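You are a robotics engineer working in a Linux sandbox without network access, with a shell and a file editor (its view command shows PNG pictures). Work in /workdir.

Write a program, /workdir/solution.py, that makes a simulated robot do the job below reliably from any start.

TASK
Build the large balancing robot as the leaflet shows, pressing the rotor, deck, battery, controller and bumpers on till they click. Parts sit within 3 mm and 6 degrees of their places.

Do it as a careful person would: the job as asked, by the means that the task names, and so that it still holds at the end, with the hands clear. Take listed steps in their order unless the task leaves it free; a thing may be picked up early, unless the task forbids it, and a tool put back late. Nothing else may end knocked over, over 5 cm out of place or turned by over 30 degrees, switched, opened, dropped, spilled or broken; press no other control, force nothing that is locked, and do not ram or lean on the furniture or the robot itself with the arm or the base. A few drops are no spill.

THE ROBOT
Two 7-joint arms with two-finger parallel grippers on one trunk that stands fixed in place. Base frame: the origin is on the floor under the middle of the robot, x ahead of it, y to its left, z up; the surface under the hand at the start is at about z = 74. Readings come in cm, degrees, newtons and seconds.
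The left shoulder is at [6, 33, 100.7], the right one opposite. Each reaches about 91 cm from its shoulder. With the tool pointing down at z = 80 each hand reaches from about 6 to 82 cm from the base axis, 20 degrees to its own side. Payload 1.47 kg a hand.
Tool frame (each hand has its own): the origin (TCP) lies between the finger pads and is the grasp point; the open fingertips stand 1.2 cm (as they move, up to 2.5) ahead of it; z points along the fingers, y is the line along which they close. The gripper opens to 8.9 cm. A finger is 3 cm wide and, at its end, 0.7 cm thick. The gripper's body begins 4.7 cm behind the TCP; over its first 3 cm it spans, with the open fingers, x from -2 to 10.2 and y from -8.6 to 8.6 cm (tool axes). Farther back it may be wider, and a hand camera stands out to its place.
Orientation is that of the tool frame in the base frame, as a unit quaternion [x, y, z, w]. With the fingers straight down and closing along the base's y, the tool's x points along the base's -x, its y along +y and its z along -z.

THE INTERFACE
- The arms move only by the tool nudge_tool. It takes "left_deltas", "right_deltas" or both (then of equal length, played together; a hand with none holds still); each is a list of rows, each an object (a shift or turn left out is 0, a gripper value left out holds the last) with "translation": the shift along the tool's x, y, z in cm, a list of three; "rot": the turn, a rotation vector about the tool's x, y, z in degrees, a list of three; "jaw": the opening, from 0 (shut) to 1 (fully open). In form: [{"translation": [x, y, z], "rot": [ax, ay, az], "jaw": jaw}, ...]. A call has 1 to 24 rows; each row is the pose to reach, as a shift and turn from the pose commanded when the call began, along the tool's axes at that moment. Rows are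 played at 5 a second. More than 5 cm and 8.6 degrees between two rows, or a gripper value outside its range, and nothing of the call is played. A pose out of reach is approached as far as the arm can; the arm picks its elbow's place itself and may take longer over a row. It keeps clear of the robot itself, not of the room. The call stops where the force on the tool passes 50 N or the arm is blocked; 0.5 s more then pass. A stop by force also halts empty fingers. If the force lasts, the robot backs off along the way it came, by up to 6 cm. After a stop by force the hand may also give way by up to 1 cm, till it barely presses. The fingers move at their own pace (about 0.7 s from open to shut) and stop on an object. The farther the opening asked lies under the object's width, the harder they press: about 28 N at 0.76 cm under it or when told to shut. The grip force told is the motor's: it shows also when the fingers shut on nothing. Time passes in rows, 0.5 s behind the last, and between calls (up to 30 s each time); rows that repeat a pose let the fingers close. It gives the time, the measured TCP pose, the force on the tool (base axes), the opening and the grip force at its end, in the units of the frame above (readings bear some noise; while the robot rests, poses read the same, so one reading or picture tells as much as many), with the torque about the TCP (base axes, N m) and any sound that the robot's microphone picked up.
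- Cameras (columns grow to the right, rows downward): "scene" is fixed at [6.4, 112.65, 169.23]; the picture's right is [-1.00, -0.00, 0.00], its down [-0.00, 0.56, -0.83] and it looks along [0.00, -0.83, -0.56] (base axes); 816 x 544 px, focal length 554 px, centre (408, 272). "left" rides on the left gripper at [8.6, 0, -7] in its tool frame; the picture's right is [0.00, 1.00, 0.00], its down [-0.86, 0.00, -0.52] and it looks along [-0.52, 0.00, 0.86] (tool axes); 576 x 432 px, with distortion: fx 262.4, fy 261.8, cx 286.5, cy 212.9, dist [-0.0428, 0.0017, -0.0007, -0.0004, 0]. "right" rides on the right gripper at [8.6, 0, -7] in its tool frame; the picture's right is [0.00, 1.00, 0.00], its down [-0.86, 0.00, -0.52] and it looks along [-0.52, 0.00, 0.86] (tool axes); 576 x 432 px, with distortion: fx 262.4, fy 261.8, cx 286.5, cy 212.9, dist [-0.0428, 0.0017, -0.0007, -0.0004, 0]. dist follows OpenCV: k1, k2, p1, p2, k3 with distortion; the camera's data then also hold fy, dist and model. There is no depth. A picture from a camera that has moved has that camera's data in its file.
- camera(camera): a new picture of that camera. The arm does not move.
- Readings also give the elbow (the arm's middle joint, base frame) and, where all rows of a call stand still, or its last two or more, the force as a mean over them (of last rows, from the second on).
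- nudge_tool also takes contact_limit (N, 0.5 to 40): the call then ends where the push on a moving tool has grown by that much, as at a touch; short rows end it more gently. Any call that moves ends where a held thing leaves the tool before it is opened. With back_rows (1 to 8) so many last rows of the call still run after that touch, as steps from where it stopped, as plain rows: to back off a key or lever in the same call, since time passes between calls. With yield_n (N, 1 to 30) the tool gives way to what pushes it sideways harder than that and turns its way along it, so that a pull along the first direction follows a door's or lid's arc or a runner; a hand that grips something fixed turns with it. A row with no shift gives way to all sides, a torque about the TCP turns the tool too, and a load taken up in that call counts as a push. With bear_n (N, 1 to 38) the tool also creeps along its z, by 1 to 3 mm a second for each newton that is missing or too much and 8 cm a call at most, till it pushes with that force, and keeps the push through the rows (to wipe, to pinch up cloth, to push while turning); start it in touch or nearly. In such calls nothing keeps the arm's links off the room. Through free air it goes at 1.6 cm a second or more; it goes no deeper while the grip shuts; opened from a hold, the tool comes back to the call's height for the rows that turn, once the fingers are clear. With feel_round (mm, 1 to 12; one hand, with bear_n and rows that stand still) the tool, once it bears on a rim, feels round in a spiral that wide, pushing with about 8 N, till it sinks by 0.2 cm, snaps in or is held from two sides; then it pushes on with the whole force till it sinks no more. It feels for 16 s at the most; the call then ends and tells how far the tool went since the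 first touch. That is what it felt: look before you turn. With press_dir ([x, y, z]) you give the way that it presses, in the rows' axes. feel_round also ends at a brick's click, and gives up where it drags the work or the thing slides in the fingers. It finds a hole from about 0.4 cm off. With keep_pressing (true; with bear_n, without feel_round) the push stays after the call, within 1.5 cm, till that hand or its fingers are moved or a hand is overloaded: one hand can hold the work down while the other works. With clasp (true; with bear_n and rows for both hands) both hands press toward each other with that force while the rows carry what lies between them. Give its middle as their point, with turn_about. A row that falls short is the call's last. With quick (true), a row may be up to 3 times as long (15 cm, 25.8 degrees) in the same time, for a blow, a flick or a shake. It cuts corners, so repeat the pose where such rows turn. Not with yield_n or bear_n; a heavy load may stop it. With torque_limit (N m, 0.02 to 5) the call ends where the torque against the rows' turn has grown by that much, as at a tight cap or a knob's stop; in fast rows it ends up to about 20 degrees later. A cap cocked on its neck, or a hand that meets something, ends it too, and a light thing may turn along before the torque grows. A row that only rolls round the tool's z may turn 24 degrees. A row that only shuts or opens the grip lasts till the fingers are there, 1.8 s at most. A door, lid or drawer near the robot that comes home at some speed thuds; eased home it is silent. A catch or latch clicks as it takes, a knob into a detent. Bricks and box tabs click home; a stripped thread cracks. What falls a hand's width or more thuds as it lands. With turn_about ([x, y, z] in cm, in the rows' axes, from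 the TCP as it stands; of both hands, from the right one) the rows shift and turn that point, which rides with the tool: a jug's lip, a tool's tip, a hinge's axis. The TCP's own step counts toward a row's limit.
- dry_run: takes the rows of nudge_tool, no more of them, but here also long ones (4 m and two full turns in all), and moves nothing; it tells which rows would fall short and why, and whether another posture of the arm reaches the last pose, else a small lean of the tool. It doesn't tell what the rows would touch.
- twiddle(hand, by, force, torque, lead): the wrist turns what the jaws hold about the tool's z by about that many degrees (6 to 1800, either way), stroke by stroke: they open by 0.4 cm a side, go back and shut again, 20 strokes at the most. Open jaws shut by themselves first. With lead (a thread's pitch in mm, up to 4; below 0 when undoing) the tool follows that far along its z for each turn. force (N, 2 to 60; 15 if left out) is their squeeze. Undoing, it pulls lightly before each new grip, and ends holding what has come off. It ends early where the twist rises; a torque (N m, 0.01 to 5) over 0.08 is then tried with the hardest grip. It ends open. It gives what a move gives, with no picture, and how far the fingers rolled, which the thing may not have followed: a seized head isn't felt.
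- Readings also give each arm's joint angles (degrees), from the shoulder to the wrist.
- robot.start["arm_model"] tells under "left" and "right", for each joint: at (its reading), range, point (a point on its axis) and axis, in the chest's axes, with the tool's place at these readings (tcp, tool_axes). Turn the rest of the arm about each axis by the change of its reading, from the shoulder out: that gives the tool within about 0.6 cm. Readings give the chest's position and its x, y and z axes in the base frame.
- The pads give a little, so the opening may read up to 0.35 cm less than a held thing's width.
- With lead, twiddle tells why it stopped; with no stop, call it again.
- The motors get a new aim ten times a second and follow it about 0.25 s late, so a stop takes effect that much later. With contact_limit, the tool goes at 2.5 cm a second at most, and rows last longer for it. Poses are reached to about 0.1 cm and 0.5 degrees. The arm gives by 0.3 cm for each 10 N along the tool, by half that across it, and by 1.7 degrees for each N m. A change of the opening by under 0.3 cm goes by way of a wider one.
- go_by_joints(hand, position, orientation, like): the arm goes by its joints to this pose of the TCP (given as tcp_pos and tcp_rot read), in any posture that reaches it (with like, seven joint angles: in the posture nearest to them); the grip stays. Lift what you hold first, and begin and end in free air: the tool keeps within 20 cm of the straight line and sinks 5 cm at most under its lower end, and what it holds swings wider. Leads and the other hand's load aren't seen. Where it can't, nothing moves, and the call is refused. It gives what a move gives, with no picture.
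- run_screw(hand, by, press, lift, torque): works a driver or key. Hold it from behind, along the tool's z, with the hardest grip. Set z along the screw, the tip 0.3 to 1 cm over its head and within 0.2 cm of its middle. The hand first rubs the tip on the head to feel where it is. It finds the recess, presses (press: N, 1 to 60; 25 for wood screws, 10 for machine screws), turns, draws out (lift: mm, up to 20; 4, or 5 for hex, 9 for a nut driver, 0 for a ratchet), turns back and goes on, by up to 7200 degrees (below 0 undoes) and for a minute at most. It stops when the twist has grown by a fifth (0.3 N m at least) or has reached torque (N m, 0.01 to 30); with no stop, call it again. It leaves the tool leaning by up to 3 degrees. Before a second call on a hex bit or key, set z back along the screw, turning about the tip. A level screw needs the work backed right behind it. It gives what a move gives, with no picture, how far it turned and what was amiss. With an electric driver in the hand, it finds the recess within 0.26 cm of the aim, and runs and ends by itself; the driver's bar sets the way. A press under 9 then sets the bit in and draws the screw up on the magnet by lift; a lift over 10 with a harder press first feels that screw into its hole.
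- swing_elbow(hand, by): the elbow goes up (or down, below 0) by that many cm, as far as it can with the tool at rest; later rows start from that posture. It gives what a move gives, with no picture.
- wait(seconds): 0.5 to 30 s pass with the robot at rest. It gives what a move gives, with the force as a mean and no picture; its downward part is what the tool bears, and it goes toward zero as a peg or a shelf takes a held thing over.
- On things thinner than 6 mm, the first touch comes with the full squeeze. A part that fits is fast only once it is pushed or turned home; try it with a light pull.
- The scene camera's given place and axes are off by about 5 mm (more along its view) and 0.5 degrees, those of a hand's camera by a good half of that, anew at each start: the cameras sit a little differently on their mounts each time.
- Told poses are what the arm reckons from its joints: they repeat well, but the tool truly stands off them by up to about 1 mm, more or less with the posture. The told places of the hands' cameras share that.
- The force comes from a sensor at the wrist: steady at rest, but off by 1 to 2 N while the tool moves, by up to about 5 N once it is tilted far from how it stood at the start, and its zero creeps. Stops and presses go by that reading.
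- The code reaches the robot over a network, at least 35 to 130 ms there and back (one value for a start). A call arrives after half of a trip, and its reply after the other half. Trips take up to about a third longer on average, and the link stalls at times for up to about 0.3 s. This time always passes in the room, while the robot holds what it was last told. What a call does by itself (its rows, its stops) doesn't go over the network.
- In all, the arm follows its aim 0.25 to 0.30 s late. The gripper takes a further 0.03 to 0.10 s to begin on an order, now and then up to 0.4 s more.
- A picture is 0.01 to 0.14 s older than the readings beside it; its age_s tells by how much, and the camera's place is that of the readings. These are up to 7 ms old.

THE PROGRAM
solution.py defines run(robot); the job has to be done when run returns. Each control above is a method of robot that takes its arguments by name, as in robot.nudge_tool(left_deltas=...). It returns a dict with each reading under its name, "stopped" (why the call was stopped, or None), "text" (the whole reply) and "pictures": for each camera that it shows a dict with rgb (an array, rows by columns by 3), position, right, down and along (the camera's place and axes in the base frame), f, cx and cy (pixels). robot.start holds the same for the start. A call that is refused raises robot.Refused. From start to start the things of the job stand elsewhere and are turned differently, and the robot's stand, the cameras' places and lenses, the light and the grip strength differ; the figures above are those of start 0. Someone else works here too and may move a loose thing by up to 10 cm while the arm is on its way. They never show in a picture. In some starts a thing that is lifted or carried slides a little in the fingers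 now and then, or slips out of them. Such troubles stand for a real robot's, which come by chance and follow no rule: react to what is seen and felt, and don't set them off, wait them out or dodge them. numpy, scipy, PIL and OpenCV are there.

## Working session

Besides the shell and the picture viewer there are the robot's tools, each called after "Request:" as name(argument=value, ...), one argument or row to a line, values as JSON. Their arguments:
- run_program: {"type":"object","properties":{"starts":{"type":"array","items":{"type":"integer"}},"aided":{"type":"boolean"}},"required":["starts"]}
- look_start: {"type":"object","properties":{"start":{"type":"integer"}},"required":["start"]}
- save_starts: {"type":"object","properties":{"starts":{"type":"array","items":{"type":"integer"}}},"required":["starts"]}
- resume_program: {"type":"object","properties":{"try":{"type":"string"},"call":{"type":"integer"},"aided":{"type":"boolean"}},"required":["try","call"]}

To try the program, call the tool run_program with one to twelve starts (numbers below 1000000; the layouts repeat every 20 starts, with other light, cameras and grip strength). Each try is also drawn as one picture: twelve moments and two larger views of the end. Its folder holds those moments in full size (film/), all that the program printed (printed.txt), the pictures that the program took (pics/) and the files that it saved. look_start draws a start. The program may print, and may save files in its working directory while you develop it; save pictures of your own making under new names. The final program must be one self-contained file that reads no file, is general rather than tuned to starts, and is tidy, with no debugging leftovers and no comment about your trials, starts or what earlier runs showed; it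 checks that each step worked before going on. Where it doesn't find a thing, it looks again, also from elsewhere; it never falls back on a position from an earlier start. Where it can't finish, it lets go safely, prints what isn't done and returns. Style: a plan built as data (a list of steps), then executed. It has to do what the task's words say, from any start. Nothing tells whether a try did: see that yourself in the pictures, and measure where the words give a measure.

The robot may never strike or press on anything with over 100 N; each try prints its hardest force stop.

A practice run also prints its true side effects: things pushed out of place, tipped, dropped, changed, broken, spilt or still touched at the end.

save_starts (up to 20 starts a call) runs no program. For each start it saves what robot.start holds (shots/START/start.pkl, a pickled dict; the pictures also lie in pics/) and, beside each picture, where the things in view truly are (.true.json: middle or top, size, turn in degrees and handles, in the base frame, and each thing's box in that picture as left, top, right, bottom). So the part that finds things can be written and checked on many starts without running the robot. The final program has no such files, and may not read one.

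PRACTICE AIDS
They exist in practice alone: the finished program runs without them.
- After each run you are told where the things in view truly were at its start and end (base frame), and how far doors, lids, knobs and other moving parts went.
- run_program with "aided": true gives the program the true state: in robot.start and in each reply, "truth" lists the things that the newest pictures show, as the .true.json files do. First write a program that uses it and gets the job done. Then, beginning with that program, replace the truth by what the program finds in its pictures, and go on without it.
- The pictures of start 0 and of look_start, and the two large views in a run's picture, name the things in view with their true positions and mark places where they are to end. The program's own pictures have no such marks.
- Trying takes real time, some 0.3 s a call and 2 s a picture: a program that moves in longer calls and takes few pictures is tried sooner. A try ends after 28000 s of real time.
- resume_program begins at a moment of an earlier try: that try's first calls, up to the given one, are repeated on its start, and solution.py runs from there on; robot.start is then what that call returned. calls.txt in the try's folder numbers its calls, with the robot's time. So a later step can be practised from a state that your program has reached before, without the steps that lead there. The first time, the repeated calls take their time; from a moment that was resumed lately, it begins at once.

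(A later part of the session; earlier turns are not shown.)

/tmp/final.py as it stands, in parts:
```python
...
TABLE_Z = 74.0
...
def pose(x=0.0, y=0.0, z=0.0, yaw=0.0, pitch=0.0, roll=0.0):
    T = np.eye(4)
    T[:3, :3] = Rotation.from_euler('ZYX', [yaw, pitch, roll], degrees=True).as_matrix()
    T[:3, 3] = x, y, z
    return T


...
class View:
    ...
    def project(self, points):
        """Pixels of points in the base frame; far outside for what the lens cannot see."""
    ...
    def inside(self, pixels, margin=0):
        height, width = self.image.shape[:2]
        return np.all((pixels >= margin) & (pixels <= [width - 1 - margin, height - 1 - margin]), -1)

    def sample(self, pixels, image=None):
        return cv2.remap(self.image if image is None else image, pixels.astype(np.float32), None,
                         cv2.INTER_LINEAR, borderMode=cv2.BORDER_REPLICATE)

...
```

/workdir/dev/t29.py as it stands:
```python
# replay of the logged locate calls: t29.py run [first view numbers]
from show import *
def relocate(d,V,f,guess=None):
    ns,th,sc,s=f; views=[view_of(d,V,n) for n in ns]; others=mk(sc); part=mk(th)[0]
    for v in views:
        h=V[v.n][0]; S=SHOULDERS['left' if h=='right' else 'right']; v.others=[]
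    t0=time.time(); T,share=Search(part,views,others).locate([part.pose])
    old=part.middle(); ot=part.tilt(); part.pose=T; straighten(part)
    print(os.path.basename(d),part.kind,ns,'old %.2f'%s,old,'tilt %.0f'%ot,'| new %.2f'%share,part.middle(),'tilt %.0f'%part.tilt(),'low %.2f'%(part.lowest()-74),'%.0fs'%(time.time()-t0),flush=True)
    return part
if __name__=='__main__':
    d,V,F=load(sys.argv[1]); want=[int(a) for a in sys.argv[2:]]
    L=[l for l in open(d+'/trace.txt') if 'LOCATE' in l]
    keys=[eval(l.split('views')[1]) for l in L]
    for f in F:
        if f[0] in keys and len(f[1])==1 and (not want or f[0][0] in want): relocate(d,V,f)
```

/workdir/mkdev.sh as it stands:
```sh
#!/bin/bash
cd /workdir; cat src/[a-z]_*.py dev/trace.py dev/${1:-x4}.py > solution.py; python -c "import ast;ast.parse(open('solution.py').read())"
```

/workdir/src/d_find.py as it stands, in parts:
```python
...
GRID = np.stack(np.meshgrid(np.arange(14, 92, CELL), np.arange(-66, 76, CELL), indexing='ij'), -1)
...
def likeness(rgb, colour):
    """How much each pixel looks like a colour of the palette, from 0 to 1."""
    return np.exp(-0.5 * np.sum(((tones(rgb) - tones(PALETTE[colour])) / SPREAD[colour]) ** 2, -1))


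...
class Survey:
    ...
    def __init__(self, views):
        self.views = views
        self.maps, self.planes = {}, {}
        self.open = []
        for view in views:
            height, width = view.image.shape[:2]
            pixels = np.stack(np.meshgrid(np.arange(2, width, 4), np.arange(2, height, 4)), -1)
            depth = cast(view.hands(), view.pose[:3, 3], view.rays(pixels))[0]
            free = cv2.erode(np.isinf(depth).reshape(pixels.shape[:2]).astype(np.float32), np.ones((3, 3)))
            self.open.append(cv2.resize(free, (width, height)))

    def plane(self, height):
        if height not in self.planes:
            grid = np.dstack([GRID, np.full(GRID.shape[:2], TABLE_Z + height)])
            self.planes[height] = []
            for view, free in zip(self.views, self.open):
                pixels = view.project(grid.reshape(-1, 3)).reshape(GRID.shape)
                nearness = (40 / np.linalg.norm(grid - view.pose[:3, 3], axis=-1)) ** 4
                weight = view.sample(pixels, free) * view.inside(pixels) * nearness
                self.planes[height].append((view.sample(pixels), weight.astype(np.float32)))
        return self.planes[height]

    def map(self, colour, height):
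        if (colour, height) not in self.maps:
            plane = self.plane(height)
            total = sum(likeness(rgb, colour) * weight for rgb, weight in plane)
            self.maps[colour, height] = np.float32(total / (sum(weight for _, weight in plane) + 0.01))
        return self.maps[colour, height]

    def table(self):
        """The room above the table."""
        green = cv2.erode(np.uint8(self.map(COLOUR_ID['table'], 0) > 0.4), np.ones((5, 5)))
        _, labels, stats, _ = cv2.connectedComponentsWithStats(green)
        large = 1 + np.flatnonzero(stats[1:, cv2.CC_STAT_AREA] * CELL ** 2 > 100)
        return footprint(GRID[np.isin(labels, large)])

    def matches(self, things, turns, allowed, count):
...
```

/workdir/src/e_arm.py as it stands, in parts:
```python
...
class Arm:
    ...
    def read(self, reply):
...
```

```bash
cd /workdir; cat dev/t25.py | head -30; cd dev; cat > mem.py <<'E'
import sys,resource,runpy
sys.argv=sys.argv[1:]; runpy.run_path(sys.argv[0],run_name='__main__'); print('peak MB',resource.getrusage(resource.RUSAGE_SELF).ru_maxrss//1024)
E
OMP_NUM_THREADS=1 python mem.py t27.py 027_start30 > /tmp/a.log 2>&1 &
sleep 2; cd ..; python - <<'E'
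s=open('src/d_find.py').read()
i=s.index('    def plane(self, height):'); j=s.index('    def table(self):')
s=s[:i]+'''    def map(self, colour, height):
        """How much each cell of the plane at this height looks like a colour, in the views that show it."""
        if (colour, height) not in self.maps:
            grid = np.dstack([GRID, np.full(GRID.shape[:2], TABLE_Z + height)])
            total, weights = 0.0, 0.01
            for view, free in zip(self.views, self.open):
                pixels = view.project(grid.reshape(-1, 3)).reshape(GRID.shape)
                nearness = (40 / np.linalg.norm(grid - view.pose[:3, 3], axis=-1)) ** 4
                weight = view.sample(pixels, free) * view.inside(pixels) * nearness
                total, weights = total + likeness(view.sample(pixels), colour) * weight, weights + weight
            self.maps[colour, height] = np.float32(total / weights)
        return self.maps[colour, height]

'''+s[j:]
s=s.replace('''        self.views = views
        self.maps, self.planes = {}, {}
        self.open = []
''','''        self.views, self.maps, self.open = views, {}, []
''')
open('src/d_find.py','w').write(s)
E
cd dev; OMP_NUM_THREADS=1 python mem.py t27.py 027_start30; wait; cat /tmp/a.log
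```

```text
# offline replay of the survey on recorded runs: t25.py run...
from dv import *
KIND={'cube floor plate':'floor','slotted post':'post','plain face':'plain face','blue drive face':'drive face','cube top plate':'top','brass rotor':'rotor','orange deck':'deck','black battery':'battery','green controller':'controller','round bumper':'bumper'}
class FakeArm:
    def __init__(s,name): s.name=name; s.shoulder=SHOULDERS[name]; s.mount=np.eye(4); s.load=None; s.table=None
    distance=Arm.distance
class B(Bench):
    def __init__(s,d):
        s.d=d; s.arms=[FakeArm('right'),FakeArm('left')]; s.scene,s.table,s.floor=[],None,None
        s.V=pickle.load(open(d+'/views.pkl','rb')); s.k=0; s.extra=0
    def look_round(s,arm,xy,z):
        out=[]
        if s.k>=16 and 'start65' not in s.d: raise Unfinished('wants another look')
        for n,h,T,w,m in s.V[s.k:s.k+4]:
            assert h==arm.name,(h,arm.name)
            v=View(pic(sorted(glob.glob(f'{s.d}/pics/*_{h}.png'),key=lambda p:int(os.path.basename(p).split('_')[0]))[1+[x[0] for x in s.V if x[1]==h].index(n)][:-4]),T[:3,3],arm.mount,hand_mask(round(w,1)))
            v.table=arm.table; v.n=n; out.append(v)
        s.k+=4
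        if len(out)<4: raise Unfinished('no more views')
        return out
def truth_of(d):
    out={}
    for n,T in pickle.load(open(d+'/truth.pkl','rb'))[:34]:
        for t in T:
            k=KIND.get(t['name'],t['name'])
            if not any(np.hypot(t['centre'][0]-c[0],t['centre'][1]-c[1])<0.5 for c in out.get(k,[])): out.setdefault(k,[]).append((*t['centre'][:2],t['yaw']))
    return out
if __name__=='__main__':
  _m=Survey.matches
  for run in sys.argv[1:]:
027_start30 ok 68s worst 0.25 controller 0.7 controller | floo 0.30/0.23(0.75) top 0.71/0.10(0.04) deck 0.66/0.46(0.70) roto 0.46/0.11(0.08) floo 0.83/0.46(0.55) top 0.91/0.27(0.07) deck 0.80/0.56(0.70) roto 0.71/0.13(0.07) face 0.59/0.38(0.41) post 0.81/0.61(0.64) leaf 0.66/0.66(0.91) batt 0.76/0.15(0.14) cont 0.69/0.38(0.55)
peak MB 203
027_start30 ok 62s worst 0.25 controller 0.7 controller | floo 0.30/0.23(0.75) top 0.71/0.10(0.04) deck 0.66/0.46(0.70) roto 0.46/0.11(0.08) floo 0.83/0.46(0.55) top 0.91/0.27(0.07) deck 0.80/0.56(0.70) roto 0.71/0.13(0.07) face 0.59/0.38(0.41) post 0.81/0.61(0.64) leaf 0.66/0.66(0.91) batt 0.76/0.15(0.14) cont 0.69/0.38(0.55)
peak MB 554
```

```bash
cd /workdir/dev; export OMP_NUM_THREADS=1; (python mem.py t29.py 030_start63 360 > /tmp/a.log 2>&1 &) ; python mem.py t29.py 031_start207 225;  python mem.py mock.py 5; cat /tmp/a.log; cd ..; ./mkdev.sh x4
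```

```text
031_start207 drive face [225, 227, 229, 231] old 0.79 [53.509 41.965 81.291] tilt 2 | new 0.79 [53.509 41.965 81.291] tilt 2 low 1.24 15s
peak MB 215
5 calls 335
peak MB 117
030_start63 post [360, 362, 364, 366, 369, 371, 373, 375] old 0.27 [55.813 -1.549 78.819] tilt 83 | new 0.25 [55.769 -1.649 78.976] tilt 85 low 3.67 12s
peak MB 236
```

Request:
run_program(
  starts=[240,221,223,228,230,231,232,233,235,236,238,239],
  aided=false,
)

```text
start 240: the program ran to its end; ended at 980 s after 479 calls; force stops 0; side effects: none; picture: runs/033_start240/film.png
truly, at the start (base frame, cm): cube floor plate middle [53.2, 5.8, 81.5], turned -97.0 degrees; slotted post middle [43.0, 18.3, 81.4], turned -90.0 degrees; slotted post middle [47.6, 18.3, 81.4], turned -90.0 degrees; slotted post middle [52.2, 18.3, 81.4], turned -90.0 degrees; slotted post middle [56.8, 18.3, 81.4], turned -90.0 degrees; plain face middle [39.2, 33.2, 81.2], turned -65.0 degrees; plain face middle [44.2, 35.6, 81.2], turned -65.0 degrees; blue drive face middle [48.6, 37.6, 81.2], turned -65.0 degrees; blue drive face middle [53.7, 39.9, 81.2], turned -65.0 degrees; cube top plate middle [51.8, -17.3, 74.9], turned -178.0 degrees; brass rotor middle [35.2, -8.0, 74.7], turned 114.0 degrees; orange deck middle [30.6, -22.0, 74.8], turned -85.0 degrees; black battery middle [52.5, -41.7, 77.2], turned -174.0 degrees; green controller middle [34.7, -30.5, 75.0], turned -156.0 degrees; round bumper middle [42.4, -29.0, 74.7], turned 125.0 degrees; round bumper middle [67.6, -30.2, 74.7], turned 163.0 degrees
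truly, at the end (base frame, cm): cube floor plate middle [53.1, 5.6, 81.5], turned -96.0 degrees; slotted post middle [60.3, 11.4, 81.6], turned 174.0 degrees; slotted post middle [58.8, -1.5, 81.6], turned 83.0 degrees; slotted post middle [47.4, 12.9, 81.6], turned 176.0 degrees; slotted post middle [45.9, 0.0, 81.6], turned 175.0 degrees; plain face middle [46.7, 6.4, 81.6], turned -97.0 degrees; plain face middle [53.9, 12.1, 81.6], turned -7.0 degrees; blue drive face middle [58.9, 5.0, 81.6], turned -97.0 degrees; blue drive face middle [52.5, -0.1, 81.6], turned 173.0 degrees; cube top plate middle [53.1, 5.7, 88.6], turned 174.0 degrees; brass rotor middle [53.1, 5.7, 77.4], turned 29.0 degrees; orange deck middle [53.1, 5.6, 79.6], turned -96.0 degrees; black battery middle [55.1, 5.4, 82.5], turned -96.0 degrees; green controller middle [51.2, 5.9, 80.4], turned -96.0 degrees; round bumper middle [58.8, -1.5, 88.9], turned -179.0 degrees; round bumper middle [60.3, 11.4, 88.9], turned 48.0 degrees
The balancing robot is built.

start 221: the program ran to its end; ended at 1223 s after 604 calls; force stops 0; side effects: none; picture: runs/033_start221/film.png
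truly, at the start (base frame, cm): cube floor plate middle [61.4, 19.5, 81.5], turned 23.0 degrees; slotted post middle [37.9, 37.9, 81.4], turned -89.0 degrees; slotted post middle [42.5, 38.1, 81.4], turned -89.0 degrees; slotted post middle [47.1, 38.2, 81.4], turned -89.0 degrees; slotted post middle [51.7, 38.3, 81.4], turned -89.0 degrees; plain face middle [49.4, 49.9, 81.2], turned -55.0 degrees; plain face middle [54.0, 53.1, 81.2], turned -55.0 degrees; blue drive face middle [57.9, 55.8, 81.2], turned -55.0 degrees; blue drive face middle [62.5, 59.0, 81.2], turned -55.0 degrees; cube top plate middle [59.4, -1.8, 74.9], turned -107.0 degrees; brass rotor middle [42.9, 28.7, 74.7], turned -13.0 degrees; orange deck middle [57.7, -28.8, 74.8], turned -154.0 degrees; black battery middle [41.7, -12.8, 77.2], turned -106.0 degrees; green controller middle [46.3, -20.4, 75.0], turned -160.0 degrees; round bumper middle [74.2, -9.5, 74.7], turned 124.0 degrees; round bumper middle [72.3, -2.7, 74.7], turned 40.0 degrees
truly, at the end (base frame, cm): cube floor plate middle [57.3, 19.5, 81.5], turned 23.0 degrees; slotted post middle [65.8, 16.0, 81.6], turned -67.0 degrees; slotted post middle [53.7, 11.0, 81.6], turned -67.0 degrees; slotted post middle [48.8, 23.0, 81.6], turned -65.0 degrees; slotted post middle [60.8, 28.0, 81.6], turned -66.0 degrees; plain face middle [51.3, 17.0, 81.6], turned -68.0 degrees; plain face middle [59.7, 13.5, 81.6], turned 22.0 degrees; blue drive face middle [55.1, 24.9, 81.6], turned 22.0 degrees; blue drive face middle [62.7, 21.8, 81.6], turned -67.0 degrees; cube top plate middle [57.3, 19.5, 88.6], turned -67.0 degrees; brass rotor middle [57.3, 19.5, 77.4], turned 90.0 degrees; orange deck middle [57.3, 19.5, 79.6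], turned 23.0 degrees; black battery middle [56.5, 21.3, 82.5], turned 23.0 degrees; round bumper middle [60.8, 28.0, 88.9], turned -24.0 degrees; round bumper middle [48.8, 23.0, 88.9], turned -132.0 degrees; round bumper middle [65.8, 16.0, 88.9], turned -122.0 degrees
Setback: the deck left the fingers.
Setback: the controller has turned in the fingers.
Setback: the bumper left the fingers.
The balancing robot is built.

start 223: the program ran to its end; ended at 1002 s after 510 calls; force stops 0; side effects: none; picture: runs/033_start223/film.png
truly, at the start (base frame, cm): cube floor plate middle [63.1, 0.9, 81.5], turned -100.0 degrees; slotted post middle [53.1, 15.3, 81.4], turned -88.0 degrees; slotted post middle [57.7, 15.4, 81.4], turned -88.0 degrees; slotted post middle [62.3, 15.6, 81.4], turned -88.0 degrees; slotted post middle [66.9, 15.8, 81.4], turned -88.0 degrees; plain face middle [48.9, 30.7, 81.2], turned -62.0 degrees; plain face middle [53.9, 33.3, 81.2], turned -62.0 degrees; blue drive face middle [58.1, 35.5, 81.2], turned -62.0 degrees; blue drive face middle [63.1, 38.2, 81.2], turned -62.0 degrees; cube top plate middle [59.4, -19.9, 74.9], turned 136.0 degrees; brass rotor middle [44.7, 5.5, 74.7], turned 19.0 degrees; orange deck middle [62.6, -51.6, 74.8], turned -123.0 degrees; black battery middle [37.3, -38.2, 77.2], turned 19.0 degrees; green controller middle [41.5, -29.6, 75.0], turned -156.0 degrees; round bumper middle [42.1, -3.4, 74.7], turned 93.0 degrees; round bumper middle [53.6, -39.8, 74.7], turned 18.0 degrees
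truly, at the end (base frame, cm): cube floor plate middle [51.3, 4.0, 81.5], turned -100.0 degrees; slotted post middle [43.8, -1.4, 81.6], turned 170.0 degrees; slotted post middle [56.6, -3.5, 81.6], turned -102.0 degrees; slotted post middle [58.8, 9.3, 81.6], turned 170.0 degrees; slotted post middle [46.0, 11.4, 81.6], turned 169.0 degrees; plain face middle [44.9, 5.1, 81.6], turned -100.0 degrees; plain face middle [52.4, 10.3, 81.6], turned -10.0 degrees; blue drive face middle [50.4, -1.8, 81.6], turned 171.0 degrees; blue drive face middle [57.1, 3.0, 81.6], turned -100.0 degrees; cube top plate middle [51.3, 4.0, 88.6], turned 170.0 degrees; brass rotor middle [51.3, 4.0, 77.4], turned 13.0 degrees; orange deck middle [51.3, 3.9, 79.6], turned -100.0 degrees; black battery middle [53.3, 3.6, 82.5], turned 80.0 degrees; green controller middle [49.4, 4.3, 80.4], turned -100.0 degrees; round bumper middle [43.8, -1.3, 88.9], turned 159.0 degrees; round bumper middle [58.8, 9.3, 88.9], turned 83.0 degrees
The balancing robot is built.

start 228: the program ran to its end; ended at 1120 s after 528 calls; force stops 0; side effects: none; picture: runs/033_start228/film.png
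truly, at the start (base frame, cm): cube floor plate middle [58.5, 7.2, 81.5], turned 4.0 degrees; slotted post middle [50.4, 21.1, 81.4], turned -78.0 degrees; slotted post middle [54.9, 22.0, 81.4], turned -78.0 degrees; slotted post middle [59.4, 23.0, 81.4], turned -78.0 degrees; slotted post middle [63.9, 24.0, 81.4], turned -78.0 degrees; plain face middle [38.3, 38.7, 81.2], turned -90.0 degrees; plain face middle [43.9, 38.6, 81.2], turned -90.0 degrees; blue drive face middle [48.7, 38.6, 81.2], turned -90.0 degrees; blue drive face middle [54.3, 38.6, 81.2], turned -90.0 degrees; cube top plate middle [54.0, -17.1, 74.9], turned -93.0 degrees; brass rotor middle [36.6, -9.8, 74.7], turned -95.0 degrees; orange deck middle [36.4, -21.6, 74.8], turned -83.0 degrees; black battery middle [35.1, -31.4, 77.2], turned 44.0 degrees; green controller middle [35.5, 10.9, 75.0], turned -96.0 degrees; round bumper middle [45.9, 6.2, 74.7], turned 43.0 degrees; round bumper middle [58.8, -44.6, 74.7], turned 3.0 degrees
truly, at the end (base frame, cm): cube floor plate middle [54.5, 10.2, 81.5], turned 4.0 degrees; slotted post middle [47.6, 16.2, 81.6], turned -85.0 degrees; slotted post middle [60.6, 17.1, 81.6], turned -177.0 degrees; slotted post middle [61.5, 4.1, 81.6], turned -176.0 degrees; slotted post middle [48.5, 3.3, 81.6], turned -86.0 degrees; plain face middle [48.1, 9.7, 81.6], turned 94.0 degrees; plain face middle [55.0, 3.7, 81.6], turned -176.0 degrees; blue drive face middle [60.3, 10.5, 81.6], turned -86.0 degrees; blue drive face middle [54.2, 16.0, 81.6], turned 4.0 degrees; cube top plate middle [54.5, 10.2, 88.6], turned -86.0 degrees; brass rotor middle [54.5, 10.2, 77.4], turned -19.0 degrees; orange deck middle [54.5, 10.2, 79.6], turned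 4.0 degrees; black battery middle [54.4, 12.1, 82.5], turned 4.0 degrees; green controller middle [54.7, 8.3, 80.4], turned 4.0 degrees; round bumper middle [61.4, 4.1, 88.9], turned 55.0 degrees; round bumper middle [48.5, 3.3, 88.9], turned 179.0 degrees
Setback: the deck left the fingers.
Setback: the bumper left the fingers.
The balancing robot is built.

start 230: the program ran to its end; ended at 889 s after 436 calls; force stops 0; side effects: none; picture: runs/033_start230/film.png
truly, at the start (base frame, cm): cube floor plate middle [44.3, 16.8, 81.5], turned -81.0 degrees; slotted post middle [31.2, 35.8, 81.4], turned -90.0 degrees; slotted post middle [35.8, 35.8, 81.4], turned -90.0 degrees; slotted post middle [40.4, 35.7, 81.4], turned -90.0 degrees; slotted post middle [44.9, 35.7, 81.4], turned -90.0 degrees; plain face middle [34.7, 51.2, 81.2], turned -100.0 degrees; plain face middle [40.2, 50.2, 81.2], turned -100.0 degrees; blue drive face middle [44.9, 49.3, 81.2], turned -100.0 degrees; blue drive face middle [50.5, 48.3, 81.2], turned -100.0 degrees; cube top plate middle [47.1, -4.9, 74.9], turned 57.0 degrees; brass rotor middle [26.5, 1.8, 74.7], turned 15.0 degrees; orange deck middle [27.7, -14.7, 74.8], turned -81.0 degrees; black battery middle [49.6, -19.4, 77.2], turned 122.0 degrees; green controller middle [25.3, -33.2, 75.0], turned 148.0 degrees; round bumper middle [44.0, -25.9, 74.7], turned 153.0 degrees; round bumper middle [50.8, -34.4, 74.7], turned 176.0 degrees
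truly, at the end (base frame, cm): cube floor plate middle [44.3, 16.8, 81.5], turned -81.0 degrees; slotted post middle [49.8, 24.2, 81.6], turned -172.0 degrees; slotted post middle [36.9, 22.2, 81.6], turned -171.0 degrees; slotted post middle [51.7, 11.3, 81.6], turned -172.0 degrees; slotted post middle [38.9, 9.4, 81.6], turned -172.0 degrees; plain face middle [37.9, 15.7, 81.6], turned 99.0 degrees; plain face middle [43.3, 23.2, 81.6], turned -172.0 degrees; blue drive face middle [50.1, 17.6, 81.6], turned -81.0 degrees; blue drive face middle [45.2, 11.0, 81.6], turned -171.0 degrees; cube top plate middle [44.3, 16.8, 88.6], turned 99.0 degrees; brass rotor middle [44.3, 16.8, 77.4], turned 85.0 degrees; orange deck middle [44.4, 16.8, 79.6], turned -81.0 degrees; black battery middle [46.3, 17.1, 82.5], turned -81.0 degrees; green controller middle [42.4, 16.5, 80.4], turned -81.0 degrees; round bumper middle [51.7, 11.3, 88.9], turned -148.0 degrees; round bumper middle [36.9, 22.2, 88.9], turned -128.0 degrees
The balancing robot is built.

start 231: the program ran to its end; ended at 1765 s after 885 calls; force stops 0; side effects: none; picture: runs/033_start231/film.png
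truly, at the start (base frame, cm): cube floor plate middle [47.5, 0.8, 81.5], turned -162.0 degrees; slotted post middle [39.4, 15.9, 81.4], turned -93.0 degrees; slotted post middle [44.0, 15.7, 81.4], turned -93.0 degrees; slotted post middle [48.6, 15.4, 81.4], turned -93.0 degrees; slotted post middle [53.1, 15.2, 81.4], turned -93.0 degrees; plain face middle [35.0, 35.8, 81.2], turned -120.0 degrees; plain face middle [39.8, 33.0, 81.2], turned -120.0 degrees; blue drive face middle [44.0, 30.6, 81.2], turned -120.0 degrees; blue drive face middle [48.8, 27.8, 81.2], turned -120.0 degrees; cube top plate middle [59.7, -41.7, 74.9], turned -69.0 degrees; brass rotor middle [27.7, 0.6, 74.7], turned -2.0 degrees; orange deck middle [25.2, -15.5, 74.8], turned 115.0 degrees; black battery middle [43.0, -21.0, 77.2], turned 171.0 degrees; green controller middle [29.1, -39.4, 75.0], turned 134.0 degrees; round bumper middle [34.7, -2.1, 74.7], turned 82.0 degrees; round bumper middle [30.8, -33.9, 74.7], turned 80.0 degrees
truly, at the end (base frame, cm): cube floor plate middle [47.7, 0.6, 81.5], turned -162.0 degrees; slotted post middle [39.4, 4.7, 81.6], turned -73.0 degrees; slotted post middle [43.6, -7.7, 81.6], turned -72.0 degrees; slotted post middle [51.8, 8.8, 81.6], turned -163.0 degrees; slotted post middle [55.9, -3.6, 81.6], turned 19.0 degrees; plain face middle [45.6, 6.7, 81.6], turned -161.0 degrees; plain face middle [53.8, 2.6, 81.6], turned 109.0 degrees; blue drive face middle [49.5, -5.0, 81.6], turned -161.0 degrees; blue drive face middle [42.1, -1.3, 81.6], turned 109.0 degrees; cube top plate middle [47.7, 0.6, 88.6], turned 18.0 degrees; brass rotor middle [47.7, 0.6, 77.4], turned -5.0 degrees; orange deck middle [47.7, 0.5, 79.6],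 turned -161.0 degrees; black battery middle [48.3, -1.3, 82.5], turned -162.0 degrees; green controller middle [47.1, 2.4, 80.4], turned -162.0 degrees; round bumper middle [39.5, 4.7, 88.9], turned 159.0 degrees; round bumper middle [43.6, -7.7, 88.9], turned -99.0 degrees
Setback: the rotor is not where it was.
Setback: the deck left the fingers.
Setback: the deck has turned in the fingers.
Setback: the deck has turned in the fingers.
Setback: the deck has turned in the fingers.
Setback: the deck does not go into its seat.
Setback: the deck does not go into its seat.
Setback: the deck lies otherwise than was thought.
Setback: the plain face left the fingers.
The balancing robot is built.

start 232: the program ran to its end; ended at 971 s after 478 calls; force stops 0; side effects: none; picture: runs/033_start232/film.png
truly, at the start (base frame, cm): cube floor plate middle [63.3, 5.6, 81.5], turned -43.0 degrees; slotted post middle [51.6, 24.6, 81.4], turned -102.0 degrees; slotted post middle [56.1, 23.6, 81.4], turned -102.0 degrees; slotted post middle [60.6, 22.7, 81.4], turned -102.0 degrees; slotted post middle [65.1, 21.8, 81.4], turned -102.0 degrees; plain face middle [50.2, 37.2, 81.2], turned -82.0 degrees; plain face middle [55.7, 38.1, 81.2], turned -82.0 degrees; blue drive face middle [60.5, 38.8, 81.2], turned -82.0 degrees; blue drive face middle [66.0, 39.6, 81.2], turned -82.0 degrees; cube top plate middle [67.4, -15.2, 74.9], turned -98.0 degrees; brass rotor middle [52.2, -13.0, 74.7], turned 45.0 degrees; orange deck middle [53.3, -28.7, 74.8], turned -6.0 degrees; black battery middle [43.0, -5.4, 77.2], turned -58.0 degrees; green controller middle [65.0, -35.2, 75.0], turned 134.0 degrees; round bumper middle [45.2, -44.6, 74.7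], turned -64.0 degrees; round bumper middle [46.3, -32.9, 74.7], turned 3.0 degrees
truly, at the end (base frame, cm): cube floor plate middle [54.3, 8.6, 81.5], turned -43.0 degrees; slotted post middle [54.7, -0.5, 81.6], turned -135.0 degrees; slotted post middle [63.5, 9.0, 81.6], turned 137.0 degrees; slotted post middle [54.0, 17.8, 81.6], turned -42.0 degrees; slotted post middle [45.1, 8.3, 81.6], turned -130.0 degrees; plain face middle [50.0, 3.9, 81.6], turned -43.0 degrees; plain face middle [49.6, 13.1, 81.6], turned 47.0 degrees; blue drive face middle [58.3, 12.9, 81.6], turned -43.0 degrees; blue drive face middle [58.6, 4.7, 81.6], turned -133.0 degrees; cube top plate middle [54.3, 8.6, 88.6], turned -43.0 degrees; brass rotor middle [54.3, 8.7, 77.4], turned 114.0 degrees; orange deck middle [54.4, 8.7, 79.6], turned -42.0 degrees; black battery middle [55.7, 10.1, 82.5], turned -43.0 degrees; green controller middle [53.0, 7.2, 80.4], turned -43.0 degrees; round bumper middle [54.7, -0.6, 88.9], turned -7.0 degrees; round bumper middle [45.1, 8.3, 88.9], turned 12.0 degrees
The balancing robot is built.

start 233: the program ran to its end; ended at 1560 s after 661 calls; force stops 0; side effects: none; picture: runs/033_start233/film.png
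truly, at the start (base frame, cm): cube floor plate middle [45.3, 2.2, 81.5], turned 180.0 degrees; slotted post middle [31.5, 16.5, 81.4], turned -97.0 degrees; slotted post middle [36.1, 15.9, 81.4], turned -97.0 degrees; slotted post middle [40.6, 15.3, 81.4], turned -97.0 degrees; slotted post middle [45.2, 14.7, 81.4], turned -97.0 degrees; plain face middle [26.8, 28.6, 81.2], turned -88.0 degrees; plain face middle [32.4, 28.8, 81.2], turned -88.0 degrees; blue drive face middle [37.3, 28.9, 81.2], turned -88.0 degrees; blue drive face middle [42.9, 29.1, 81.2], turned -88.0 degrees; cube top plate middle [44.9, -23.8, 74.9], turned -25.0 degrees; brass rotor middle [26.3, -21.1, 74.7], turned -85.0 degrees; orange deck middle [28.2, -32.5, 74.8], turned 105.0 degrees; black battery middle [51.8, -45.2, 77.2], turned 98.0 degrees; green controller middle [27.8, -1.2, 75.0], turned -149.0 degrees; round bumper middle [39.8, -11.3, 74.7], turned 94.0 degrees; round bumper middle [37.5, -43.4, 74.7], turned 89.0 degrees
truly, at the end (base frame, cm): cube floor plate middle [45.3, 2.2, 81.5], turned 180.0 degrees; slotted post middle [38.9, 8.7, 81.6], turned -91.0 degrees; slotted post middle [38.8, -4.3, 81.6], turned -92.0 degrees; slotted post middle [51.8, -4.3, 81.7], turned -1.0 degrees; slotted post middle [51.9, 8.7, 81.7], turned -91.0 degrees; plain face middle [45.4, 8.7, 81.6], turned 0.0 degrees; plain face middle [51.9, 2.1, 81.6], turned -90.0 degrees; blue drive face middle [45.4, -3.6, 81.6], turned 180.0 degrees; blue drive face middle [39.5, 2.2, 81.6], turned 90.0 degrees; cube top plate middle [45.3, 2.2, 88.7], turned 0.0 degrees; brass rotor middle [45.3, 2.2, 77.4], turned -158.0 degrees; orange deck middle [45.3, 2.2, 79.6], turned 180.0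 degrees; black battery middle [45.3, 0.2, 82.5], turned 180.0 degrees; green controller middle [45.4, 4.1, 80.4], turned 180.0 degrees; round bumper middle [38.9, 8.8, 88.9], turned -149.0 degrees; round bumper middle [38.8, -4.2, 88.9], turned 144.0 degrees
Setback: the bumper is not where it was.
Setback: the left arm did not get where it was sent.
Setback: the left arm did not get where it was sent.
Setback: the bumper left the fingers.
Setback: no hand can bring a bumper to its seat.
Setback: no hand can bring a bumper to its seat.
Setback: the bumper is not where it was.
Setback: the bumper is not where it was.
Setback: no hand can bring a bumper to its seat.
Setback: no hand can bring a bumper to its seat.
Setback: the bumper is not where it was.
Stopped: a bumper could not be fitted in many tries. Not fitted: bumper.

start 235: the program ran to its end; ended at 969 s after 474 calls; force stops 0; side effects: none; picture: runs/033_start235/film.png
truly, at the start (base frame, cm): cube floor plate middle [49.2, 11.1, 81.5], turned -104.0 degrees; slotted post middle [51.2, 25.1, 81.4], turned -84.0 degrees; slotted post middle [55.8, 25.6, 81.4], turned -84.0 degrees; slotted post middle [60.4, 26.1, 81.4], turned -84.0 degrees; slotted post middle [64.9, 26.6, 81.4], turned -84.0 degrees; plain face middle [53.6, 40.9, 81.2], turned -81.0 degrees; plain face middle [59.1, 41.8, 81.2], turned -81.0 degrees; blue drive face middle [63.9, 42.6, 81.2], turned -81.0 degrees; blue drive face middle [69.4, 43.5, 81.2], turned -81.0 degrees; cube top plate middle [59.0, -10.7, 74.9], turned 14.0 degrees; brass rotor middle [33.1, 3.4, 74.7], turned -39.0 degrees; orange deck middle [39.7, -19.2, 74.8], turned 82.0 degrees; black battery middle [64.9, -25.4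, 77.2], turned 16.0 degrees; green controller middle [43.5, -30.1, 75.0], turned -96.0 degrees; round bumper middle [45.4, -5.5, 74.7], turned -58.0 degrees; round bumper middle [38.6, -30.0, 74.7], turned 117.0 degrees
truly, at the end (base frame, cm): cube floor plate middle [49.2, 11.0, 81.5], turned -104.0 degrees; slotted post middle [44.5, 18.9, 81.6], turned -104.0 degrees; slotted post middle [57.1, 15.7, 81.6], turned -104.0 degrees; slotted post middle [53.9, 3.1, 81.6], turned 164.0 degrees; slotted post middle [41.3, 6.4, 81.6], turned 164.0 degrees; plain face middle [50.8, 17.3, 81.6], turned -14.0 degrees; plain face middle [42.9, 12.7, 81.6], turned 76.0 degrees; blue drive face middle [47.8, 5.4, 81.6], turned 166.0 degrees; blue drive face middle [54.8, 9.6, 81.6], turned -104.0 degrees; cube top plate middle [49.2, 11.0, 88.6], turned -14.0 degrees; brass rotor middle [49.2, 11.1, 77.4], turned 71.0 degrees; orange deck middle [49.2, 11.0, 79.6], turned -104.0 degrees; black battery middle [51.1, 10.5, 82.5], turned 76.0 degrees; green controller middle [47.3, 11.5, 80.4], turned -104.0 degrees; round bumper middle [57.1, 15.7, 88.9], turned 25.0 degrees; round bumper middle [44.5, 18.9, 88.9], turned 162.0 degrees
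Setback: the deck is not where it was.
The balancing robot is built.

start 236: the program ran to its end; ended at 1116 s after 550 calls; force stops 0; side effects: none; picture: runs/033_start236/film.png
truly, at the start (base frame, cm): cube floor plate middle [36.5, 9.7, 81.5], turned 1.0 degrees; slotted post middle [43.3, 24.7, 81.4], turned -80.0 degrees; slotted post middle [47.9, 25.5, 81.4], turned -80.0 degrees; slotted post middle [52.4, 26.3, 81.4], turned -80.0 degrees; slotted post middle [56.9, 27.1, 81.4], turned -80.0 degrees; plain face middle [28.2, 38.5, 81.2], turned -89.0 degrees; plain face middle [33.8, 38.6, 81.2], turned -89.0 degrees; blue drive face middle [38.6, 38.6, 81.2], turned -89.0 degrees; blue drive face middle [44.2, 38.7, 81.2], turned -89.0 degrees; cube top plate middle [45.8, -18.8, 74.9], turned -180.0 degrees; brass rotor middle [52.9, 13.4, 74.7], turned 68.0 degrees; orange deck middle [31.6, -11.1, 74.8], turned 95.0 degrees; green controller middle [32.3, -25.5, 75.0], turned 82.0 degrees; round bumper middle [41.7, -31.5, 74.7], turned 10.0 degrees; round bumper middle [36.9, -34.3, 74.7], turned 3.0 degrees; round bumper middle [55.6, 4.6, 74.7], turned -170.0 degrees
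truly, at the end (base frame, cm): cube floor plate middle [36.5, 9.7, 81.5], turned 1.0 degrees; slotted post middle [30.1, 3.1, 81.6], turned -1.0 degrees; slotted post middle [43.1, 3.4, 81.6], turned -91.0 degrees; slotted post middle [29.9, 16.1, 81.6], turned -87.0 degrees; slotted post middle [42.9, 16.4, 81.6], turned -89.0 degrees; plain face middle [36.7, 3.2, 81.6], turned -178.0 degrees; plain face middle [30.0, 9.6, 81.6], turned 91.0 degrees; blue drive face middle [36.4, 15.6, 81.6], turned 1.0 degrees; blue drive face middle [42.3, 9.9, 81.6], turned -89.0 degrees; cube top plate middle [36.5, 9.7, 88.6], turned -179.0 degrees; brass rotor middle [36.4, 9.7, 77.4], turned 114.0 degrees; orange deck middle [36.5, 9.8, 79.6], turned 1.0 degrees; black battery middle [36.4, 11.7, 82.5], turned 1.0 degrees; green controller middle [36.5, 7.8, 80.4], turned 1.0 degrees; round bumper middle [30.1, 3.1, 88.9], turned 40.0 degrees; round bumper middle [29.8, 16.1, 88.9], turned 129.0 degrees
Setback: the controller left the fingers.
Setback: the post does not seem to sit in its seat.
Setback: the plain face does not seem to sit in its seat.
Setback: the bumper left the fingers.
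The balancing robot is built.

start 238: the program ran to its end; ended at 1028 s after 505 calls; force stops 0; side effects: none; picture: runs/033_start238/film.png
truly, at the start (base frame, cm): cube floor plate middle [46.3, 17.7, 81.5], turned 83.0 degrees; slotted post middle [50.2, 32.9, 81.4], turned -99.0 degrees; slotted post middle [54.8, 32.2, 81.4], turned -99.0 degrees; slotted post middle [59.3, 31.4, 81.4], turned -99.0 degrees; slotted post middle [63.8, 30.7, 81.4], turned -99.0 degrees; plain face middle [39.3, 45.8, 81.2], turned -76.0 degrees; plain face middle [44.7, 47.2, 81.2], turned -76.0 degrees; blue drive face middle [49.4, 48.4, 81.2], turned -76.0 degrees; blue drive face middle [54.8, 49.7, 81.2], turned -76.0 degrees; cube top plate middle [68.8, -31.9, 74.9], turned 41.0 degrees; brass rotor middle [52.6, -6.9, 74.7], turned 162.0 degrees; orange deck middle [37.0, -1.9, 74.8], turned -113.0 degrees; black battery middle [52.9, -22.7, 77.2], turned 110.0 degrees; green controller middle [39.6, -26.1, 75.0], turned 92.0 degrees; round bumper middle [64.3, 5.8, 74.7], turned 73.0 degrees; round bumper middle [41.3, -32.4, 74.7], turned -56.0 degrees
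truly, at the end (base frame, cm): cube floor plate middle [46.3, 17.7, 81.5], turned 83.0 degrees; slotted post middle [53.6, 23.4, 81.6], turned -95.0 degrees; slotted post middle [52.0, 10.4, 81.6], turned 174.0 degrees; slotted post middle [39.1, 12.1, 81.6], turned 173.0 degrees; plain face middle [45.6, 11.2, 81.6], turned 173.0 degrees; plain face middle [52.8, 16.9, 81.6], turned 83.0 degrees; blue drive face middle [40.6, 18.4, 81.6], turned 83.0 degrees; blue drive face middle [47.1, 23.5, 81.6], turned -7.0 degrees; cube top plate middle [46.4, 17.7, 88.6], turned 83.0 degrees; brass rotor middle [46.3, 17.7, 77.4], turned -156.0 degrees; orange deck middle [46.3, 17.7, 79.6], turned 83.0 degrees; black battery middle [44.4, 17.9, 82.5], turned -97.0 degrees; green controller middle [48.2, 17.5, 80.4], turned 83.0 degrees; round bumper middle [40.7, 24.9, 88.9], turned 116.0 degrees; round bumper middle [52.0, 10.5, 88.9], turned -14.0 degrees; round bumper middle [53.6, 23.4, 88.9], turned -108.0 degrees
Setback: the plain face does not seem to sit in its seat.
The balancing robot is built.

start 239: the program ran to its end; ended at 1056 s after 511 calls; force stops 0; side effects: none; picture: runs/033_start239/film.png
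truly, at the start (base frame, cm): cube floor plate middle [59.3, 22.5, 81.5], turned 6.0 degrees; slotted post middle [47.9, 36.3, 81.4], turned -92.0 degrees; slotted post middle [52.5, 36.2, 81.4], turned -92.0 degrees; slotted post middle [57.1, 36.0, 81.4], turned -92.0 degrees; slotted post middle [61.7, 35.8, 81.4], turned -92.0 degrees; plain face middle [45.4, 56.4, 81.2], turned -123.0 degrees; plain face middle [50.1, 53.4, 81.2], turned -123.0 degrees; blue drive face middle [54.2, 50.8, 81.2], turned -123.0 degrees; blue drive face middle [58.9, 47.8, 81.2], turned -123.0 degrees; cube top plate middle [64.8, 1.1, 74.9], turned -43.0 degrees; brass rotor middle [45.1, 24.3, 74.7], turned 8.0 degrees; orange deck middle [45.8, -30.3, 74.8], turned 9.0 degrees; black battery middle [38.6, 6.0, 77.2], turned 165.0 degrees; green controller middle [57.2, -15.6, 75.0], turned 108.0 degrees; round bumper middle [51.6, -16.8, 74.7], turned 171.0 degrees; round bumper middle [67.2, -21.3, 74.7], turned 81.0 degrees
truly, at the end (base frame, cm): cube floor plate middle [59.2, 22.4, 81.5], turned 6.0 degrees; slotted post middle [66.4, 16.7, 81.6], turned -174.0 degrees; slotted post middle [65.0, 29.6, 81.6], turned -84.0 degrees; slotted post middle [53.4, 15.3, 81.6], turned -84.0 degrees; slotted post middle [52.1, 28.3, 81.6], turned -84.0 degrees; plain face middle [59.9, 16.0, 81.6], turned -174.0 degrees; plain face middle [52.8, 21.7, 81.6], turned 96.0 degrees; blue drive face middle [65.0, 23.1, 81.6], turned -84.0 degrees; blue drive face middle [58.6, 28.3, 81.6], turned 6.0 degrees; cube top plate middle [59.2, 22.5, 88.6], turned 6.0 degrees; brass rotor middle [59.2, 22.5, 77.4], turned 13.0 degrees; orange deck middle [59.2, 22.5, 79.6], turned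 6.0 degrees; black battery middle [59.0, 24.4, 82.5], turned -174.0 degrees; round bumper middle [65.0, 29.6, 88.9], turned -157.0 degrees; round bumper middle [66.3, 16.7, 88.9], turned -180.0 degrees; round bumper middle [53.4, 15.3, 88.9], turned -2.0 degrees
Setback: the controller is not where it was.
The balancing robot is built.
```

```bash
cd /workdir; for d in runs/033_*; do echo -n "$(tail -1 $d/trace.txt | cut -c10-14) "; done; echo; grep -n "== MOVE\|!!\|LOCATE\|REFUSED" runs/033_start233/trace.txt | sed -n '/MOVE bumper/,$p' | cut -c1-230
```

```text
2646  2365  2448  2159  3812  2313  3379  2246  2597  2471  2371  2325  
484:== MOVE bumper right from (37.54 -43.38 74.00 | -102.57 -0.00 -0.00) grip (0.00 0.00 2.65 | 90.00 0.00 180.00) w 2.19 seat (-6.50 6.50 13.98 | 120.00 0.00 0.00) real 1780
508:== MOVE bumper right from (25.47 -45.17 74.00 | -100.22 -0.00 0.00) grip (0.00 0.00 2.65 | 60.00 0.00 180.00) w 2.19 seat (6.50 6.50 13.98 | 150.00 0.00 0.00) real 1860
532:== MOVE bumper right from (39.75 -11.36 74.00 | -116.19 0.00 -0.00) grip (0.00 0.00 2.65 | 60.00 0.00 180.00) w 2.19 seat (6.50 -6.50 13.98 | 180.00 0.00 0.00) real 1937
556:== MOVE bumper right from (18.96 -33.60 74.00 | -97.19 0.00 0.00) grip (0.00 1.02 3.04 | 90.00 24.00 180.00) w 2.19 spot (29.75 2.25 74.00 | 180.00 0.00 0.00) real 2018
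562:!!  Setback the bumper is not where it was
576:  LOCATE bumper share 0.61 (19.86 -33.39 74.01 | 56.03 0.00 0.00) middle [ 19.86 -33.39  74.71] views [407, 409, 411, 413]
585:  LOCATE bumper share 0.58 (19.87 -33.40 74.01 | -4.67 -0.00 -0.00) middle [ 19.87 -33.4   74.71] views [415, 417, 419, 421]
586:== MOVE bumper left from (19.87 -33.40 74.00 | -133.15 0.00 0.00) grip (0.00 0.00 2.65 | 90.00 0.00 180.00) w 2.19 seat (-6.50 -6.50 13.98 | 60.00 0.00 0.00) real 2101
588:  #423 REFUSED go_by_joints {'hand': 'left', 'position': [19.86670835330723, -33.40077388011735, 93.02847933860744], 'orientation': [0.9299429411981062, -0.36770385654194, -5.694259449049162e-17, -2.2515363743839323e-17], 'lik
590:  #425 REFUSED go_by_joints {'hand': 'left', 'position': [19.86670835330723, -33.40077388011735, 93.02847933860744], 'orientation': [0.9299429411981062, -0.36770385654194, 5.69425894895315e-17, -2.2515359465742378e-17], 'like'
591:!!  Setback the left arm did not get where it was sent
592:== MOVE bumper left from (19.87 -33.40 74.00 | -133.15 0.00 0.00) grip (-0.00 -0.00 2.65 | -90.00 0.00 180.00) w 2.19 seat (-6.50 -6.50 13.98 | -120.00 0.00 0.00) real 2114
593:  #426 REFUSED go_by_joints {'hand': 'left', 'position': [19.86670835330723, -33.40077388011735, 93.02847933860744], 'orientation': [0.36770385654194, 0.9299429411981062, -2.251537135098311e-17, 5.694257014230198e-17], 'like':
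595:  #428 REFUSED go_by_joints {'hand': 'left', 'position': [19.86670835330723, -33.40077388011735, 93.02847933860744], 'orientation': [0.36770385654194, 0.9299429411981062, 2.2515359465742378e-17, 5.69425894895315e-17], 'like': 
596:!!  Setback the left arm did not get where it was sent
597:== MOVE bumper right from (19.87 -33.40 74.00 | -133.15 0.00 0.00) grip (-0.28 0.16 2.80 | 150.00 15.00 180.00) w 2.19 spot (29.75 0.15 74.00 | 120.00 0.00 0.00) real 2117
613:!!  Setback the bumper left the fingers
628:  LOCATE bumper share 0.29 (39.17 -1.59 78.79 | 0.53 46.15 32.53) middle [39.61 -1.96 79.2 ] views [445, 447, 449, 451]
652:  LOCATE bumper share 0.62 (49.11 5.05 75.67 | 143.98 13.28 -2.53) middle [48.96  5.12 76.35] views [455, 457, 459, 461, 464, 466, 468, 470]
661:  LOCATE bumper share 0.48 (48.56 5.80 75.88 | 59.53 6.39 77.29) middle [49.16  5.47 76.04] views [472, 474, 476, 478]
674:  LOCATE bumper share 0.22 (51.11 -0.06 89.29 | -43.12 -0.12 115.08) middle [50.67 -0.53 88.99] views [480, 482, 484, 486]
697:  LOCATE bumper share 0.49 (45.59 10.35 80.27 | 81.96 24.65 18.82) middle [45.86 10.6  80.88] views [489, 491, 493, 495, 498, 500, 502, 504]
706:  LOCATE bumper share 0.54 (44.10 8.67 80.11 | -116.47 65.41 159.78) middle [44.15  9.32 79.84] views [506, 508, 510, 512]
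719:  LOCATE bumper share 0.49 (44.44 9.83 80.85 | 38.08 -86.14 53.14) middle [44.45  9.12 80.88] views [514, 516, 518, 520]
728:  LOCATE bumper share 0.46 (44.51 9.83 80.60 | -1.84 5.68 86.60) middle [44.49  9.12 80.64] views [522, 524, 526, 528]
729:== MOVE bumper left from (44.51 9.83 80.60 | -1.50 0.00 86.61) grip (-0.04 3.27 -1.31 | 0.09 1.50 45.39) w 0 spot (53.21 18.09 80.60 | -1.50 0.00 86.61) real 2635
735:!!  Setback the bumper is not where it was
750:  LOCATE bumper share 0.44 (44.53 9.73 80.54 | -0.01 0.27 83.20) middle [44.53  9.03 80.62] views [536, 538, 540, 542]
759:  LOCATE bumper share 0.58 (44.36 9.81 80.56 | 85.74 -86.88 4.15) middle [44.36  9.11 80.6 ] views [544, 546, 548, 550]
760:== MOVE bumper left from (44.36 9.81 80.56 | -0.10 0.00 86.89) grip (-0.00 3.27 -1.32 | 0.01 0.10 45.11) w 0 spot (52.86 18.28 80.56 | -0.10 0.00 86.89) real 2746
766:!!  Setback the bumper is not where it was
781:  LOCATE bumper share 0.32 (45.01 8.67 80.49 | -93.17 -12.08 85.80) middle [44.31  8.72 80.54] views [558, 560, 562, 564]
790:  LOCATE bumper share 0.36 (44.50 8.25 79.85 | -89.80 71.04 -165.62) middle [44.67  8.89 79.63] views [566, 568, 570, 572]
813:  LOCATE bumper share 0.44 (45.34 10.31 80.34 | 137.98 31.59 -2.81) middle [45.04 10.54 80.94] views [575, 577, 579, 581, 584, 586, 588, 590]
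822:  LOCATE bumper share 0.46 (39.32 3.22 87.33 | 100.34 20.53 -68.75) middle [38.65  3.19 87.57] views [592, 594, 596, 598]
835:  LOCATE bumper share 0.75 (39.45 3.23 87.96 | 90.98 -0.83 -80.56) middle [38.75  3.22 88.08] views [600, 602, 604, 606]
844:  LOCATE bumper share 0.53 (37.96 3.15 87.48 | 89.80 -4.10 91.45) middle [38.67  3.15 87.46] views [608, 610, 612, 614]
845:== MOVE bumper left from (37.96 3.15 87.48 | 89.90 0.00 91.45) grip (0.00 3.51 -0.19 | 179.16 -30.09 -88.33) w 0 spot (28.96 3.16 87.48 | 89.90 0.00 91.45) real 3101
869:  LOCATE bumper share 0.79 (39.44 3.91 87.90 | -90.78 0.16 103.87) middle [38.75  3.92 87.73] views [626, 628, 630, 632]
878:  LOCATE bumper share 0.52 (39.48 3.63 87.63 | -178.07 -74.14 -177.34) middle [38.8   3.58 87.44] views [634, 636, 638, 640]
891:  LOCATE bumper share 0.80 (38.20 2.86 87.10 | -172.86 -75.64 -5.78) middle [38.89  2.88 87.27] views [642, 644, 646, 648]
900:  LOCATE bumper share 0.56 (38.32 2.44 87.01 | -178.35 -68.30 -1.69) middle [38.98  2.44 87.28] views [650, 652, 654, 656]
901:== MOVE bumper left from (38.32 2.44 87.01 | 89.84 0.00 68.31) grip (0.00 3.53 1.31 | -167.88 -27.83 -114.71) w 0 spot (26.32 2.47 87.01 | 89.84 0.00 68.31) real 3354
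907:!!  Setback the bumper is not where it was
```

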